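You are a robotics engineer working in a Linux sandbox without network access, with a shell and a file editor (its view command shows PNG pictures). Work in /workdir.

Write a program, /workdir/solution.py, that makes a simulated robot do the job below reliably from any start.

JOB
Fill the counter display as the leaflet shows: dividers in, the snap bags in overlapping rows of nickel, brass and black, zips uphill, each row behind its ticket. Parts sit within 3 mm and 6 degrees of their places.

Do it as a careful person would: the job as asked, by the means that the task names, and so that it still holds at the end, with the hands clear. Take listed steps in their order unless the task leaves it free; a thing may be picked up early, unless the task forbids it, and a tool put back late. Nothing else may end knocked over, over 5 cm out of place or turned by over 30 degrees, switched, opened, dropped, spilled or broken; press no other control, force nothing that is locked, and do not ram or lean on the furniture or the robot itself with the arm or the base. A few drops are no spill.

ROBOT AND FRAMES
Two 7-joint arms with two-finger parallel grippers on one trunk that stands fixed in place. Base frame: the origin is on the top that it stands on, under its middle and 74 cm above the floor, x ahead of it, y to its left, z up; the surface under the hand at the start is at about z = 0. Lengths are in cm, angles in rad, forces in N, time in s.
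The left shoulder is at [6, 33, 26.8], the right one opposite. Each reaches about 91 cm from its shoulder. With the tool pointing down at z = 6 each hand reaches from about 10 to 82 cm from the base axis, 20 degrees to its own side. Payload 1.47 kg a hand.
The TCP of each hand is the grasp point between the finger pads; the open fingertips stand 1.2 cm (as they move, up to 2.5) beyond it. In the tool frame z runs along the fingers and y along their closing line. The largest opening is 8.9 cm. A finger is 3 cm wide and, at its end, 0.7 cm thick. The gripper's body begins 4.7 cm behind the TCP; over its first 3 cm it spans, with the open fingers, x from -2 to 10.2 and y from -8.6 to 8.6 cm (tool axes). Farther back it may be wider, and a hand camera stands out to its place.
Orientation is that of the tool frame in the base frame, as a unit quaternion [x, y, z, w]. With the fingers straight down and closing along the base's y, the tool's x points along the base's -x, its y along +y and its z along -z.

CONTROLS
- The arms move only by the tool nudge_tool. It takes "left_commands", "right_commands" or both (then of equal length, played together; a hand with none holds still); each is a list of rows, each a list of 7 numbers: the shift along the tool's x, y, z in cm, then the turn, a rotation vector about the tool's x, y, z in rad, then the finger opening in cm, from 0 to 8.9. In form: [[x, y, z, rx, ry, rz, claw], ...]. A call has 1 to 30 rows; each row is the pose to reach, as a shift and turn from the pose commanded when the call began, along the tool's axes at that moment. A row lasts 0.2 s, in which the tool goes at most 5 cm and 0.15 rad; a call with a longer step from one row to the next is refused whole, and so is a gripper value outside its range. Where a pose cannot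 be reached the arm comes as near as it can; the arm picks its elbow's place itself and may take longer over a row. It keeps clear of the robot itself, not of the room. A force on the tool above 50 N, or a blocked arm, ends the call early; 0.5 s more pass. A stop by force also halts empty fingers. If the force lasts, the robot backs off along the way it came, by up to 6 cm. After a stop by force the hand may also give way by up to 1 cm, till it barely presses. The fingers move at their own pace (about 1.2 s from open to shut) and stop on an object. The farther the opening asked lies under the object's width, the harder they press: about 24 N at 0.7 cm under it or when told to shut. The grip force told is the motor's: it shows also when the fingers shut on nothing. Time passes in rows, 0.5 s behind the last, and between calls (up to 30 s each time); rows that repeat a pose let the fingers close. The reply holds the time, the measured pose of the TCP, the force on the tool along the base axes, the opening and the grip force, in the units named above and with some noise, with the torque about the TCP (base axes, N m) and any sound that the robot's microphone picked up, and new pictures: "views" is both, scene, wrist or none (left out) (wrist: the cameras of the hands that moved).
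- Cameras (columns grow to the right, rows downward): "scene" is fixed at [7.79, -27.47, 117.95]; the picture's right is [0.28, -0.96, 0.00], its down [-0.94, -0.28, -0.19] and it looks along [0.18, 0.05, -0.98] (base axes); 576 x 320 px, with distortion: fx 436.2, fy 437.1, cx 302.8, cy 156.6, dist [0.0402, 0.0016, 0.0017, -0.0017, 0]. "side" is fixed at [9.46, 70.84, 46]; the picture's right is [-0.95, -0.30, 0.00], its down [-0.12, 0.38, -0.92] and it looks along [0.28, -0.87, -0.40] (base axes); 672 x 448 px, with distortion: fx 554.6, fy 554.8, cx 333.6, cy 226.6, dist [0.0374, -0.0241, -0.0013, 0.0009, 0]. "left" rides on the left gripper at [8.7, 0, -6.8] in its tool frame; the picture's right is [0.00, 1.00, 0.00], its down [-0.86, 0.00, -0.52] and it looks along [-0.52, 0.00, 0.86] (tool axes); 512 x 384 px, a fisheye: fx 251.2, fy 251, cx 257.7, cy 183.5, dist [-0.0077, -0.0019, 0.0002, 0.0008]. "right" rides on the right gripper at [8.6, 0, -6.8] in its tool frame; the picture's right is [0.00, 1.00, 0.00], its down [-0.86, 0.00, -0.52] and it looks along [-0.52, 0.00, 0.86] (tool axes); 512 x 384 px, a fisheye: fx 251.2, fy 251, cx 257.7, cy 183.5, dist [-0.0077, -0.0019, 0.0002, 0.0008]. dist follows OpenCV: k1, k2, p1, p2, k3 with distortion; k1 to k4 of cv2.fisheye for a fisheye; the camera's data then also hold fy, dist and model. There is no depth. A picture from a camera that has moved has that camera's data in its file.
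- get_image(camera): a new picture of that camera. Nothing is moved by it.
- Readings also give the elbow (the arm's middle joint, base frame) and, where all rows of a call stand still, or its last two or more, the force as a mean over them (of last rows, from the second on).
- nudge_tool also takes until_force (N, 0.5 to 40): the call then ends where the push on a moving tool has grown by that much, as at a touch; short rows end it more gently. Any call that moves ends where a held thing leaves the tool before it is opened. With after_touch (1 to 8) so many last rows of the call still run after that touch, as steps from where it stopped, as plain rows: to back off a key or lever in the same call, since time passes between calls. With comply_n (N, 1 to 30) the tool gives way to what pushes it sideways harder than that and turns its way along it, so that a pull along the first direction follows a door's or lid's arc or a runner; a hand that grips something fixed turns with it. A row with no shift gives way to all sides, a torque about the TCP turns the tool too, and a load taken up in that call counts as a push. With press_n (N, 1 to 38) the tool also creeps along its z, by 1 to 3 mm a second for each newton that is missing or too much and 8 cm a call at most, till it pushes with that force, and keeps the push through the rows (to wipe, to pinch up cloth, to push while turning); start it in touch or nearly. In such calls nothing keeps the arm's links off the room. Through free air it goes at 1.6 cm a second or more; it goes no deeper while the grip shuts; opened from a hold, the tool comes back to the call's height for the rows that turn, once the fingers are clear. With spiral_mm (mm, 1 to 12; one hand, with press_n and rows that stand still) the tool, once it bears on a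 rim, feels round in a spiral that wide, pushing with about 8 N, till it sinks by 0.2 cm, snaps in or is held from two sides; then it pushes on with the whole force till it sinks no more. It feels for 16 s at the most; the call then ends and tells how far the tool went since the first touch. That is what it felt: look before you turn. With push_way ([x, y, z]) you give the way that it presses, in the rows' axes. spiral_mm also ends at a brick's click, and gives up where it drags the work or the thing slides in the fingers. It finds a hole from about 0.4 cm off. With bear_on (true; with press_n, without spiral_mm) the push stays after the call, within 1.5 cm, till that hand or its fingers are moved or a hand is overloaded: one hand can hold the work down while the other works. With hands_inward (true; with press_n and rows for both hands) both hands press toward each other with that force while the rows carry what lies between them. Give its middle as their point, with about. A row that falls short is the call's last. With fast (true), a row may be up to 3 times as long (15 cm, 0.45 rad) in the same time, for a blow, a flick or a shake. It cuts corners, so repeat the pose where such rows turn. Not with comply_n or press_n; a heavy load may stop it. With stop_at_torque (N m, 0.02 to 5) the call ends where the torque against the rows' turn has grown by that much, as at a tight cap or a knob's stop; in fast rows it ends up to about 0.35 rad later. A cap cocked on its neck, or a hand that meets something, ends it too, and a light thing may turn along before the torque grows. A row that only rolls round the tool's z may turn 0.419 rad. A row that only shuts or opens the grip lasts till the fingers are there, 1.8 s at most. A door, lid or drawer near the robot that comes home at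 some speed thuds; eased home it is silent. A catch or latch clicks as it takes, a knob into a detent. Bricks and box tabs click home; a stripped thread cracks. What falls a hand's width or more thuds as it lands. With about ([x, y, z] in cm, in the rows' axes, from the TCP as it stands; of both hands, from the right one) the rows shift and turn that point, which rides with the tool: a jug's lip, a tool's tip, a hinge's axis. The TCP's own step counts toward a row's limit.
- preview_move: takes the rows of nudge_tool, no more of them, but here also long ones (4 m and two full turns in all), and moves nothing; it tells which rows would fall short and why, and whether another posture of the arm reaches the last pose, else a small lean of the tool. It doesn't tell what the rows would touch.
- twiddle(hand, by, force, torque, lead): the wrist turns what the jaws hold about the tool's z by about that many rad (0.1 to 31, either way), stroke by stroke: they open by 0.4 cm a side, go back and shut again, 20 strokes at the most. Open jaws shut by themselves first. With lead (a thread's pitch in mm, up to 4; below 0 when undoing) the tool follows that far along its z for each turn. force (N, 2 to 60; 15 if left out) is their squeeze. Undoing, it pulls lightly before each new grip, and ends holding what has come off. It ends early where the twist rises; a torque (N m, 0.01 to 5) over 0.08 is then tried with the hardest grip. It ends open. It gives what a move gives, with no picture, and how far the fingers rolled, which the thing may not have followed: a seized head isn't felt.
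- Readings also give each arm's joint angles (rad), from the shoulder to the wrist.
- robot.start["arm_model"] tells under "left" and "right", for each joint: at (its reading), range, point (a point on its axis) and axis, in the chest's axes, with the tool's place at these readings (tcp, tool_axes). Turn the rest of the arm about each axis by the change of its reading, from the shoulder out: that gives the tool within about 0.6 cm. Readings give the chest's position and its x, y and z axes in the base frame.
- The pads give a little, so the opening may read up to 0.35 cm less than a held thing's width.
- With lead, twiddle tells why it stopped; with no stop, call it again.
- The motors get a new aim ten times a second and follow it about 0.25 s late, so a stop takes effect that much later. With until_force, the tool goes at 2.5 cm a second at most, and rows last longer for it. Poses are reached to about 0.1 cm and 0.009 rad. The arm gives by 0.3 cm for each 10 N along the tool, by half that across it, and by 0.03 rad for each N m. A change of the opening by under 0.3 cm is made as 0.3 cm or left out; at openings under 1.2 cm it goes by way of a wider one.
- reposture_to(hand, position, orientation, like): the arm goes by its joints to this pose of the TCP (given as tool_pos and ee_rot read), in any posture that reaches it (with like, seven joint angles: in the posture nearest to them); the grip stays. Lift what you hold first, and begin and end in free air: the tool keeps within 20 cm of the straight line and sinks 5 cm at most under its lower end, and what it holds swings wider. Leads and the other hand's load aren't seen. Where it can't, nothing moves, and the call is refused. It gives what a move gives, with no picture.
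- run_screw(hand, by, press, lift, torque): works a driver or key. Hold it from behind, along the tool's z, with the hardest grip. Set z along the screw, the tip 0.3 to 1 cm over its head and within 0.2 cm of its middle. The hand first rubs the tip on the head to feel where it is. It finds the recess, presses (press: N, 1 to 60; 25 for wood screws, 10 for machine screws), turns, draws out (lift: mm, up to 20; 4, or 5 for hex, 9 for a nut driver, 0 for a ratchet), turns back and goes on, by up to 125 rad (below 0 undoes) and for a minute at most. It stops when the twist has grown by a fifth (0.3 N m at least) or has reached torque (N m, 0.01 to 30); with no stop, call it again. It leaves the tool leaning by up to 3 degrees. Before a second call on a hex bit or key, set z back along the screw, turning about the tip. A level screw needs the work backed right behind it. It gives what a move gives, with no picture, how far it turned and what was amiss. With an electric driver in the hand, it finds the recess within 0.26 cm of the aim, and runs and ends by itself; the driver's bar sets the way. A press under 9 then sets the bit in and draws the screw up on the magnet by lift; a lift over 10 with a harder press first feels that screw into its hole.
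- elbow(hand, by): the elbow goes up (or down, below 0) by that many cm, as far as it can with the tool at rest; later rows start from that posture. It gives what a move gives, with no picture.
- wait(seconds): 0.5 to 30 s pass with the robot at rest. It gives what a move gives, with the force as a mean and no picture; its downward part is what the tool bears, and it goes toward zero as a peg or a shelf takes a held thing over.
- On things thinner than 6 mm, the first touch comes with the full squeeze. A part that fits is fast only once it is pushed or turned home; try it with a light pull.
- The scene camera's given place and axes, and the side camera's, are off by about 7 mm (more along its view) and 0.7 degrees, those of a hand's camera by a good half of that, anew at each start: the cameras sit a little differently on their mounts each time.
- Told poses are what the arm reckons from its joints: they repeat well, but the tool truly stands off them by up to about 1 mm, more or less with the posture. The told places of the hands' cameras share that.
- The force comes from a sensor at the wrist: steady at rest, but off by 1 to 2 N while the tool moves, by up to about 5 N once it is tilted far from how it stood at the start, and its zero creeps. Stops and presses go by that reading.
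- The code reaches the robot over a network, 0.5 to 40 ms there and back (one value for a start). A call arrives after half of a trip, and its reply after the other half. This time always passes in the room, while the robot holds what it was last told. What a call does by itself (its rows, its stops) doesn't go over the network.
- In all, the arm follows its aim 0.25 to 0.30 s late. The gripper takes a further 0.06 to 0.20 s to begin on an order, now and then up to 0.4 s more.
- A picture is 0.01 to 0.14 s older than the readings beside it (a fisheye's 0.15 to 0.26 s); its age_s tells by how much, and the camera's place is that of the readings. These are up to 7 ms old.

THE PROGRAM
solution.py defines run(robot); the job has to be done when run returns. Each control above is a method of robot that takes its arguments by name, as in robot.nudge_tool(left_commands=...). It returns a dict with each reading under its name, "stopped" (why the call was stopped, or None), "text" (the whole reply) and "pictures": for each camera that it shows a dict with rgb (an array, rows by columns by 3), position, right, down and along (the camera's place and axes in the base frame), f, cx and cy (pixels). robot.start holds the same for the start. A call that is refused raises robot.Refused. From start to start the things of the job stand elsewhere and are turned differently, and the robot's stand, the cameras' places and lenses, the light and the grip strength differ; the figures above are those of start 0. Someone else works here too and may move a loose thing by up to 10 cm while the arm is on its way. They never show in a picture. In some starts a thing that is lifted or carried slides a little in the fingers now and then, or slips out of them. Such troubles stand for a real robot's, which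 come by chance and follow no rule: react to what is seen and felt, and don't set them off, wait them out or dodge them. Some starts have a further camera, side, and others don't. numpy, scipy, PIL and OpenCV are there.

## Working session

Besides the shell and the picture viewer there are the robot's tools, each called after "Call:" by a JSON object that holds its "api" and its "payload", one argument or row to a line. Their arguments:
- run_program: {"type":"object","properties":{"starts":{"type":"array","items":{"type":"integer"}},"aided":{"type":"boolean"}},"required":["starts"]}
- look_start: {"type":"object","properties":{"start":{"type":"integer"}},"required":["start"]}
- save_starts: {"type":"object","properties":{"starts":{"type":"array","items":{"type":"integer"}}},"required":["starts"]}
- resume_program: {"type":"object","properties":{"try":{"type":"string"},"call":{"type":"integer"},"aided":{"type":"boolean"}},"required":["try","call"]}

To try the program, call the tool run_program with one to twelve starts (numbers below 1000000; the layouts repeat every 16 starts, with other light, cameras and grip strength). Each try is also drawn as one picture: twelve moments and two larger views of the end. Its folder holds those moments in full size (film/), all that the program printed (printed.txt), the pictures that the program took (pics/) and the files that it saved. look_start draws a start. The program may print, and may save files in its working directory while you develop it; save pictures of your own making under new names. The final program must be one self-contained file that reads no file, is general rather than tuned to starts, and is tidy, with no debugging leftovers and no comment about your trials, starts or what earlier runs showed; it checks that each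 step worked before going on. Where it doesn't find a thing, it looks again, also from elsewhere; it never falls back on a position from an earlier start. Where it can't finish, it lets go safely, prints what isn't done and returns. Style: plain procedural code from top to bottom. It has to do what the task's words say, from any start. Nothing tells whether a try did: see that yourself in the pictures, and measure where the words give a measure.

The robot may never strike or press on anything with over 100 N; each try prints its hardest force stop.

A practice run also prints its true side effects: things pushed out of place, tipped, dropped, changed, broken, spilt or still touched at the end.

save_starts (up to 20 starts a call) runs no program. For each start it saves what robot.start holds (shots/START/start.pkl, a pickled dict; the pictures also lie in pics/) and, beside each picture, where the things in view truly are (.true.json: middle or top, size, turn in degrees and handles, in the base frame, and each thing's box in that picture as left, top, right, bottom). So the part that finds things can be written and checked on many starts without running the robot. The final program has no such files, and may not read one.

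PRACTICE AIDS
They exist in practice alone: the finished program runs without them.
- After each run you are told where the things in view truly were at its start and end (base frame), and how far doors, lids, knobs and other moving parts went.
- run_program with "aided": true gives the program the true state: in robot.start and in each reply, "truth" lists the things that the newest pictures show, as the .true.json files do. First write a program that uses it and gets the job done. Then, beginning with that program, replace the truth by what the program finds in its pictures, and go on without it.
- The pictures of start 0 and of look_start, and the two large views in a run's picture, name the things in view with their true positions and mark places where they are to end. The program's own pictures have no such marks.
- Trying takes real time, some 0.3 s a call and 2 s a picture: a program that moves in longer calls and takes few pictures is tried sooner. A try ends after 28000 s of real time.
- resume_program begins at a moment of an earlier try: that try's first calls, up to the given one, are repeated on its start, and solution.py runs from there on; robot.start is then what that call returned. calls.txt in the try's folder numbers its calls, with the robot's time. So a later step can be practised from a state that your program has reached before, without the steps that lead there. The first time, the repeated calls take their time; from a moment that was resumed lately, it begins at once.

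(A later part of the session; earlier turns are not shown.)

Call:
{"api": "run_program", "payload": {
  "starts": [64,65,66,68,69,71,83,74],
  "aided": true
}}

```text
start 64: the program ran to its end; ended at 285 s after 199 calls; force stops 1, the hardest at 50 N; side effects: none; picture: runs/029_start64/film.png
truly, at the start (base frame, cm): counter display middle [28.5, -19.9, 2.3], turned -80.0 degrees; nickel snap bag middle [22.3, 0.0, 0.9], turned -80.0 degrees; nickel snap bag middle [38.5, 9.4, 0.9], turned -94.0 degrees; nickel snap bag middle [15.8, -56.4, 0.9], turned -79.0 degrees; brass snap bag middle [24.5, 18.8, 0.9], turned -117.0 degrees; brass snap bag middle [37.9, 0.6, 0.9], turned -91.0 degrees; brass snap bag middle [25.9, -40.8, 0.9], turned 90.0 degrees; black snap bag middle [20.9, 9.1, 0.9], turned -74.0 degrees; black snap bag middle [44.1, 18.7, 0.9], turned -73.0 degrees; black snap bag middle [19.7, -47.9, 0.9], turned -93.0 degrees; row divider middle [49.6, -46.9, 2.7], turned -22.0 degrees; row divider middle [53.0, -48.3, 2.7], turned -22.0 degrees; nickel ticket middle [35.4, -55.9, 2.2], turned -98.0 degrees; brass ticket middle [37.6, -40.5, 2.2], turned -98.0 degrees; black ticket middle [36.5, -48.2, 2.2], turned -98.0 degrees; ticket rest middle [36.5, -48.2, 0.8], turned -98.0 degrees
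truly, at the end (base frame, cm): counter display middle [28.5, -19.9, 2.3], turned -80.0 degrees; nickel snap bag middle [22.3, 0.0, 0.9], turned -80.0 degrees; nickel snap bag middle [33.4, 16.9, 0.9], turned -58.0 degrees; nickel snap bag middle [15.8, -56.4, 0.9], turned -79.0 degrees; brass snap bag middle [24.4, 18.8, 0.9], turned -118.0 degrees; brass snap bag middle [26.7, 9.3, 0.9], turned 4.0 degrees; brass snap bag middle [25.9, -40.8, 0.9], turned 90.0 degrees; black snap bag middle [19.0, 9.5, 0.9], turned -58.0 degrees; black snap bag middle [41.4, 20.9, 0.9], turned -58.0 degrees; black snap bag middle [19.7, -47.9, 0.9], turned -93.0 degrees; row divider middle [49.6, -46.9, 2.7], turned -22.0 degrees; row divider middle [28.7, -15.7, 2.9], turned -80.0 degrees; nickel ticket middle [35.6, -55.4, 2.2], turned -98.0 degrees; brass ticket middle [35.1, -39.4, 0.4], turned -98.0 degrees; black ticket middle [36.8, -47.7, 2.2], turned -98.0 degrees; ticket rest middle [36.8, -47.7, 0.8], turned -98.0 degrees
real 427 s, 36 pictures, 1 done

start 65: the program ran to its end; ended at 257 s after 173 calls; force stops 0; side effects: none; picture: runs/029_start65/film.png
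truly, at the start (base frame, cm): counter display middle [35.8, -19.7, 2.3], turned 19.0 degrees; nickel snap bag middle [19.0, 0.8, 0.9], turned -96.0 degrees; nickel snap bag middle [37.6, 8.6, 0.9], turned -88.0 degrees; nickel snap bag middle [18.9, -56.4, 0.9], turned -98.0 degrees; brass snap bag middle [16.8, 17.5, 0.9], turned -92.0 degrees; brass snap bag middle [40.4, 0.0, 0.9], turned -85.0 degrees; brass snap bag middle [22.0, -40.8, 0.9], turned -88.0 degrees; black snap bag middle [21.9, 10.2, 0.9], turned -87.0 degrees; black snap bag middle [36.7, 17.9, 0.9], turned -17.0 degrees; black snap bag middle [21.9, -47.7, 0.9], turned -91.0 degrees; row divider middle [45.9, -50.6, 2.7], turned -3.0 degrees; row divider middle [49.5, -50.8, 2.7], turned -3.0 degrees; nickel ticket middle [34.8, -56.0, 2.2], turned -84.0 degrees; brass ticket middle [33.0, -40.5, 2.2], turned -84.0 degrees; black ticket middle [33.9, -48.3, 2.2], turned -84.0 degrees; ticket rest middle [33.9, -48.3, 0.8], turned -84.0 degrees
truly, at the end (base frame, cm): counter display middle [35.8, -19.7, 2.3], turned 19.0 degrees; nickel snap bag middle [19.0, 0.8, 0.9], turned -96.0 degrees; nickel snap bag middle [37.6, 8.6, 0.9], turned -88.0 degrees; nickel snap bag middle [18.9, -56.4, 0.9], turned -98.0 degrees; brass snap bag middle [16.8, 17.5, 0.9], turned -92.0 degrees; brass snap bag middle [40.4, 0.0, 0.9], turned -85.0 degrees; brass snap bag middle [22.0, -40.8, 0.9], turned -88.0 degrees; black snap bag middle [21.9, 10.2, 0.9], turned -87.0 degrees; black snap bag middle [36.7, 17.9, 0.9], turned -17.0 degrees; black snap bag middle [21.9, -47.7, 0.9], turned -91.0 degrees; row divider middle [41.6, -33.0, 0.2], turned -81.0 degrees; row divider middle [49.5, -50.8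, 2.7], turned -3.0 degrees; nickel ticket middle [34.8, -56.0, 2.2], turned -84.0 degrees; brass ticket middle [33.7, -28.3, 1.4], turned -161.0 degrees; black ticket middle [34.0, -48.3, 2.2], turned -84.0 degrees; ticket rest middle [34.0, -48.3, 0.8], turned -84.0 degrees
real 377 s, 33 pictures, 0 done

start 66: the program ran to its end; ended at 262 s after 181 calls; force stops 0; side effects: none; picture: runs/029_start66/film.png
truly, at the start (base frame, cm): counter display middle [35.9, -18.2, 2.3], turned -172.0 degrees; nickel snap bag middle [14.7, -9.3, 0.9], turned -113.0 degrees; nickel snap bag middle [47.1, 6.9, 0.9], turned -98.0 degrees; nickel snap bag middle [19.9, -57.7, 0.9], turned -78.0 degrees; brass snap bag middle [17.5, 16.5, 0.9], turned -103.0 degrees; brass snap bag middle [34.3, -0.7, 0.9], turned -91.0 degrees; brass snap bag middle [21.2, -36.8, 0.9], turned -84.0 degrees; black snap bag middle [18.6, 4.6, 0.9], turned -75.0 degrees; black snap bag middle [37.9, 16.5, 0.9], turned -123.0 degrees; black snap bag middle [22.2, -46.1, 0.9], turned -125.0 degrees; row divider middle [46.1, -48.2, 2.7], turned 31.0 degrees; row divider middle [49.2, -46.4, 2.7], turned 31.0 degrees; nickel ticket middle [33.9, -53.0, 2.2], turned -86.0 degrees; brass ticket middle [33.0, -37.4, 2.2], turned -86.0 degrees; black ticket middle [33.4, -45.2, 2.2], turned -86.0 degrees; counter display leaflet middle [64.1, -12.3, 13.3], turned -88.0 degrees
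truly, at the end (base frame, cm): counter display middle [35.9, -18.2, 2.3], turned -172.0 degrees; nickel snap bag middle [14.7, -9.3, 0.9], turned -113.0 degrees; nickel snap bag middle [47.1, 6.9, 0.9], turned -98.0 degrees; nickel snap bag middle [19.9, -57.7, 0.9], turned -78.0 degrees; brass snap bag middle [17.5, 16.5, 0.9], turned -103.0 degrees; brass snap bag middle [34.3, -0.7, 0.9], turned -91.0 degrees; brass snap bag middle [21.2, -36.8, 0.9], turned -84.0 degrees; black snap bag middle [18.6, 4.6, 0.9], turned -75.0 degrees; black snap bag middle [37.9, 16.5, 0.9], turned -123.0 degrees; black snap bag middle [22.2, -46.1, 0.9], turned -125.0 degrees; row divider middle [46.0, -48.4, 2.7], turned 32.0 degrees; row divider middle [53.7, -44.0, 0.2], turned 31.0 degrees; nickel ticket middle [33.9, -53.0, 2.2], turned -86.0 degrees; brass ticket middle [34.5, -7.8, 2.4], turned -172.0 degrees; black ticket middle [33.4, -45.2, 2.2], turned -86.0 degrees; counter display leaflet middle [64.1, -12.3, 13.3], turned -88.0 degrees
real 387 s, 30 pictures, 1 done

start 68: the program ran to its end; ended at 439 s after 311 calls; force stops 0; side effects: none; picture: runs/029_start68/film.png
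truly, at the start (base frame, cm): counter display middle [27.5, -19.5, 2.3], turned 180.0 degrees; nickel snap bag middle [20.0, -1.9, 0.9], turned -87.0 degrees; nickel snap bag middle [37.9, 9.6, 0.9], turned -96.0 degrees; nickel snap bag middle [20.9, -57.5, 0.9], turned -82.0 degrees; brass snap bag middle [20.7, 20.1, 0.9], turned -74.0 degrees; brass snap bag middle [37.8, -2.3, 0.9], turned -75.0 degrees; brass snap bag middle [21.0, -37.5, 0.9], turned -63.0 degrees; black snap bag middle [13.1, 6.0, 0.9], turned -97.0 degrees; black snap bag middle [44.6, 19.2, 0.9], turned -77.0 degrees; black snap bag middle [17.5, -46.4, 0.9], turned -91.0 degrees; row divider middle [41.0, -46.3, 2.7], turned 11.0 degrees; row divider middle [44.6, -45.7, 2.7], turned 11.0 degrees; nickel ticket middle [32.6, -54.9, 2.2], turned -91.0 degrees; brass ticket middle [32.8, -39.3, 2.2], turned -91.0 degrees; black ticket middle [32.7, -47.1, 2.2], turned -91.0 degrees; counter display leaflet middle [61.8, -17.5, 13.3], turned -85.0 degrees
truly, at the end (base frame, cm): counter display middle [27.5, -19.5, 2.3], turned 180.0 degrees; nickel snap bag middle [20.0, -1.9, 0.9], turned -87.0 degrees; nickel snap bag middle [47.8, 9.0, 0.9], turned -96.0 degrees; nickel snap bag middle [20.9, -57.5, 0.9], turned -82.0 degrees; brass snap bag middle [20.7, 20.1, 0.9], turned -74.0 degrees; brass snap bag middle [37.8, -2.3, 0.9], turned -75.0 degrees; brass snap bag middle [21.0, -37.5, 0.9], turned -63.0 degrees; black snap bag middle [13.1, 6.0, 0.9], turned -97.0 degrees; black snap bag middle [44.6, 19.2, 0.9], turned -77.0 degrees; black snap bag middle [17.5, -46.4, 0.9], turned -91.0 degrees; row divider middle [23.4, -20.3, 2.9], turned 0.0 degrees; row divider middle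 [44.6, -45.7, 2.7], turned 11.0 degrees; nickel ticket middle [30.2, -32.1, 1.8], turned -161.0 degrees; brass ticket middle [32.8, -39.3, 2.2], turned -91.0 degrees; black ticket middle [32.7, -47.1, 2.2], turned -91.0 degrees; stock carton middle [37.0, 32.0, 3.0], turned -90.0 degrees
real 672 s, 74 pictures, 1 done

start 69: the program ran to its end; ended at 380 s after 263 calls; force stops 0; side effects: none; picture: runs/029_start69/film.png
truly, at the start (base frame, cm): counter display middle [33.0, -19.9, 2.3], turned -89.0 degrees; nickel snap bag middle [16.9, -6.1, 0.9], turned 177.0 degrees; nickel snap bag middle [37.6, 9.1, 0.9], turned -104.0 degrees; nickel snap bag middle [17.0, -60.4, 0.9], turned 118.0 degrees; brass snap bag middle [10.6, 12.6, 0.9], turned -116.0 degrees; brass snap bag middle [36.9, -2.5, 0.9], turned -81.0 degrees; brass snap bag middle [20.4, -40.4, 0.9], turned -96.0 degrees; black snap bag middle [25.3, 11.5, 0.9], turned -88.0 degrees; black snap bag middle [24.8, 19.2, 0.9], turned -88.0 degrees; black snap bag middle [18.1, -50.8, 0.9], turned -73.0 degrees; row divider middle [40.1, -45.4, 2.7], turned 2.0 degrees; row divider middle [43.7, -45.3, 2.7], turned 2.0 degrees; nickel ticket middle [32.5, -57.6, 2.2], turned -93.0 degrees; brass ticket middle [33.2, -42.1, 2.2], turned -93.0 degrees; black ticket middle [32.8, -49.8, 2.2], turned -93.0 degrees; counter display leaflet middle [60.7, -26.7, 13.3], turned -83.0 degrees
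truly, at the end (base frame, cm): counter display middle [33.0, -19.9, 2.3], turned -89.0 degrees; nickel snap bag middle [16.9, -6.1, 0.9], turned 177.0 degrees; nickel snap bag middle [37.6, 9.1, 0.9], turned -104.0 degrees; nickel snap bag middle [17.0, -60.4, 0.9], turned 118.0 degrees; brass snap bag middle [10.3, 12.7, 0.9], turned -117.0 degrees; brass snap bag middle [36.9, -2.5, 0.9], turned -81.0 degrees; brass snap bag middle [20.4, -40.4, 0.9], turned -96.0 degrees; black snap bag middle [25.3, 11.5, 0.9], turned -88.0 degrees; black snap bag middle [24.8, 19.2, 0.9], turned -88.0 degrees; black snap bag middle [18.1, -50.8, 0.9], turned -73.0 degrees; row divider middle [40.1, -45.4, 2.7], turned 1.0 degrees; row divider middle [47.6, -44.3, 0.4], turned -179.0 degrees; nickel ticket middle [32.5, -57.6, 2.2], turned -93.0 degrees; brass ticket middle [32.3, -37.0, 2.1], turned -89.0 degrees; black ticket middle [32.9, -49.9, 2.2], turned -93.0 degrees; ticket rest middle [32.9, -49.8, 0.8], turned -93.0 degrees
real 553 s, 55 pictures, 0 done

start 71: the program ran to its end; ended at 305 s after 209 calls; force stops 0; side effects: none; picture: runs/029_start71/film.png
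truly, at the start (base frame, cm): counter display middle [31.5, -18.4, 2.3], turned -83.0 degrees; nickel snap bag middle [20.8, 0.6, 0.9], turned -92.0 degrees; nickel snap bag middle [38.6, 7.9, 0.9], turned -91.0 degrees; nickel snap bag middle [12.9, -48.0, 0.9], turned -82.0 degrees; brass snap bag middle [13.8, 17.1, 0.9], turned -112.0 degrees; brass snap bag middle [31.6, 0.6, 0.9], turned -97.0 degrees; brass snap bag middle [19.6, -39.0, 0.9], turned 96.0 degrees; black snap bag middle [19.6, 7.8, 0.9], turned -91.0 degrees; black snap bag middle [35.1, 15.1, 0.9], turned -92.0 degrees; black snap bag middle [23.8, -50.0, 0.9], turned -87.0 degrees; row divider middle [39.0, -48.0, 2.7], turned 0.0 degrees; row divider middle [42.6, -48.0, 2.7], turned 0.0 degrees; nickel ticket middle [33.5, -55.8, 2.2], turned -90.0 degrees; brass ticket middle [33.5, -40.2, 2.2], turned -90.0 degrees; black ticket middle [33.5, -48.0, 2.2], turned -90.0 degrees; counter display leaflet middle [57.1, -22.3, 13.3], turned -86.0 degrees
truly, at the end (base frame, cm): counter display middle [31.5, -18.4, 2.3], turned -83.0 degrees; nickel snap bag middle [20.8, 0.6, 0.9], turned -92.0 degrees; nickel snap bag middle [38.6, 7.9, 0.9], turned -91.0 degrees; nickel snap bag middle [12.9, -48.0, 0.9], turned -82.0 degrees; brass snap bag middle [13.8, 17.1, 0.9], turned -112.0 degrees; brass snap bag middle [31.6, 0.6, 0.9], turned -97.0 degrees; brass snap bag middle [19.6, -39.0, 0.9], turned 96.0 degrees; black snap bag middle [19.6, 7.8, 0.9], turned -91.0 degrees; black snap bag middle [35.1, 15.1, 0.9], turned -92.0 degrees; black snap bag middle [23.8, -50.0, 0.9], turned -87.0 degrees; row divider middle [38.6, -48.1, 2.7], turned 1.0 degrees; row divider middle [40.0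, -48.4, 2.3], turned 1.0 degrees; nickel ticket middle [34.0, -54.1, 2.2], turned -90.0 degrees; brass ticket middle [30.9, -38.9, 0.3], turned -85.0 degrees; black ticket middle [34.1, -46.4, 2.2], turned -90.0 degrees; ticket rest middle [34.1, -46.3, 0.8], turned -90.0 degrees
real 434 s, 41 pictures, 0 done

start 83: the program ran to its end; ended at 206 s after 187 calls; force stops 0; side effects: none; picture: runs/029_start83/film.png
truly, at the start (base frame, cm): counter display middle [27.7, 55.5, 2.3], turned -99.0 degrees; nickel snap bag middle [19.0, 75.0, 0.9], turned -78.0 degrees; nickel snap bag middle [33.1, 82.4, 0.9], turned -85.0 degrees; nickel snap bag middle [5.1, 20.9, 0.9], turned 91.0 degrees; brass snap bag middle [11.8, 93.4, 0.9], turned -132.0 degrees; brass snap bag middle [34.1, 74.3, 0.9], turned -97.0 degrees; brass snap bag middle [19.8, 35.7, 0.9], turned -95.0 degrees; black snap bag middle [15.1, 83.0, 0.9], turned -94.0 degrees; black snap bag middle [41.9, 91.4, 0.9], turned 102.0 degrees; black snap bag middle [18.0, 26.2, 0.9], turned -106.0 degrees; row divider middle [35.4, 25.5, 2.7], turned 7.0 degrees; row divider middle [39.0, 26.0, 2.7], turned 7.0 degrees; nickel ticket middle [28.5, 19.2, 2.2], turned -90.0 degrees; brass ticket middle [28.5, 34.8, 2.2], turned -90.0 degrees; black ticket middle [28.5, 27.0, 2.2], turned -90.0 degrees; blue snap cap middle [33.2, 7.6, 0.9], turned -90.0 degrees
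truly, at the end (base frame, cm): counter display middle [27.7, 55.5, 2.3], turned -99.0 degrees; nickel snap bag middle [19.0, 75.0, 0.9], turned -78.0 degrees; nickel snap bag middle [33.1, 82.4, 0.9], turned -85.0 degrees; nickel snap bag middle [5.1, 20.9, 0.9], turned 91.0 degrees; brass snap bag middle [11.8, 93.4, 0.9], turned -132.0 degrees; brass snap bag middle [34.1, 74.3, 0.9], turned -97.0 degrees; brass snap bag middle [19.8, 35.7, 0.9], turned -95.0 degrees; black snap bag middle [15.1, 83.0, 0.9], turned -94.0 degrees; black snap bag middle [41.9, 91.4, 0.9], turned 102.0 degrees; black snap bag middle [18.0, 26.2, 0.9], turned -106.0 degrees; row divider middle [35.2, 25.5, 2.7], turned 7.0 degrees; row divider middle [38.5, 34.6, 1.8], turned 7.0 degrees; nickel ticket middle [28.5, 19.2, 2.2], turned -90.0 degrees; brass ticket middle [27.9, 33.8, 3.4], turned -90.0 degrees; black ticket middle [28.5, 27.0, 2.2], turned -90.0 degrees; ticket rest middle [28.5, 27.0, 0.8], turned -90.0 degrees
real 329 s, 31 pictures, 0 done

start 74: the program ran to its end; ended at 265 s after 180 calls; force stops 0; side effects: none; picture: runs/029_start74/film.png
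truly, at the start (base frame, cm): counter display middle [26.9, -20.4, 2.3], turned -96.0 degrees; nickel snap bag middle [22.5, -2.1, 0.9], turned 91.0 degrees; nickel snap bag middle [37.2, 8.6, 0.9], turned -94.0 degrees; nickel snap bag middle [21.1, -57.6, 0.9], turned -81.0 degrees; brass snap bag middle [22.9, 19.7, 0.9], turned -74.0 degrees; brass snap bag middle [33.7, -1.9, 0.9], turned -89.0 degrees; brass snap bag middle [19.4, -39.9, 0.9], turned -73.0 degrees; black snap bag middle [14.2, 7.4, 0.9], turned 121.0 degrees; black snap bag middle [48.8, 14.6, 0.9], turned -83.0 degrees; black snap bag middle [20.4, -50.1, 0.9], turned 89.0 degrees; row divider middle [41.3, -48.4, 2.7], turned -7.0 degrees; row divider middle [44.8, -48.8, 2.7], turned -7.0 degrees; nickel ticket middle [32.8, -55.4, 2.2], turned -94.0 degrees; brass ticket middle [33.9, -39.9, 2.2], turned -94.0 degrees; black ticket middle [33.4, -47.7, 2.2], turned -94.0 degrees; counter display leaflet middle [64.1, -21.8, 13.3], turned -94.0 degrees
truly, at the end (base frame, cm): counter display middle [26.9, -20.4, 2.3], turned -96.0 degrees; nickel snap bag middle [22.5, -2.1, 0.9], turned 91.0 degrees; nickel snap bag middle [37.2, 8.6, 0.9], turned -94.0 degrees; nickel snap bag middle [21.1, -57.6, 0.9], turned -81.0 degrees; brass snap bag middle [22.9, 19.7, 0.9], turned -74.0 degrees; brass snap bag middle [33.7, -1.9, 0.9], turned -89.0 degrees; brass snap bag middle [19.4, -39.9, 0.9], turned -73.0 degrees; black snap bag middle [14.2, 7.4, 0.9], turned 121.0 degrees; black snap bag middle [48.8, 14.6, 0.9], turned -83.0 degrees; black snap bag middle [20.4, -50.1, 0.9], turned 89.0 degrees; row divider middle [38.6, -41.0, 0.5], turned -37.0 degrees; row divider middle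 [44.9, -48.9, 2.7], turned -7.0 degrees; nickel ticket middle [30.7, -45.5, 1.8], turned -109.0 degrees; brass ticket middle [33.9, -39.9, 2.2], turned -94.0 degrees; black ticket middle [33.4, -47.7, 2.2], turned -94.0 degrees; ticket rest middle [33.3, -47.7, 0.8], turned -94.0 degrees
real 377 s, 33 pictures, 0 done
```

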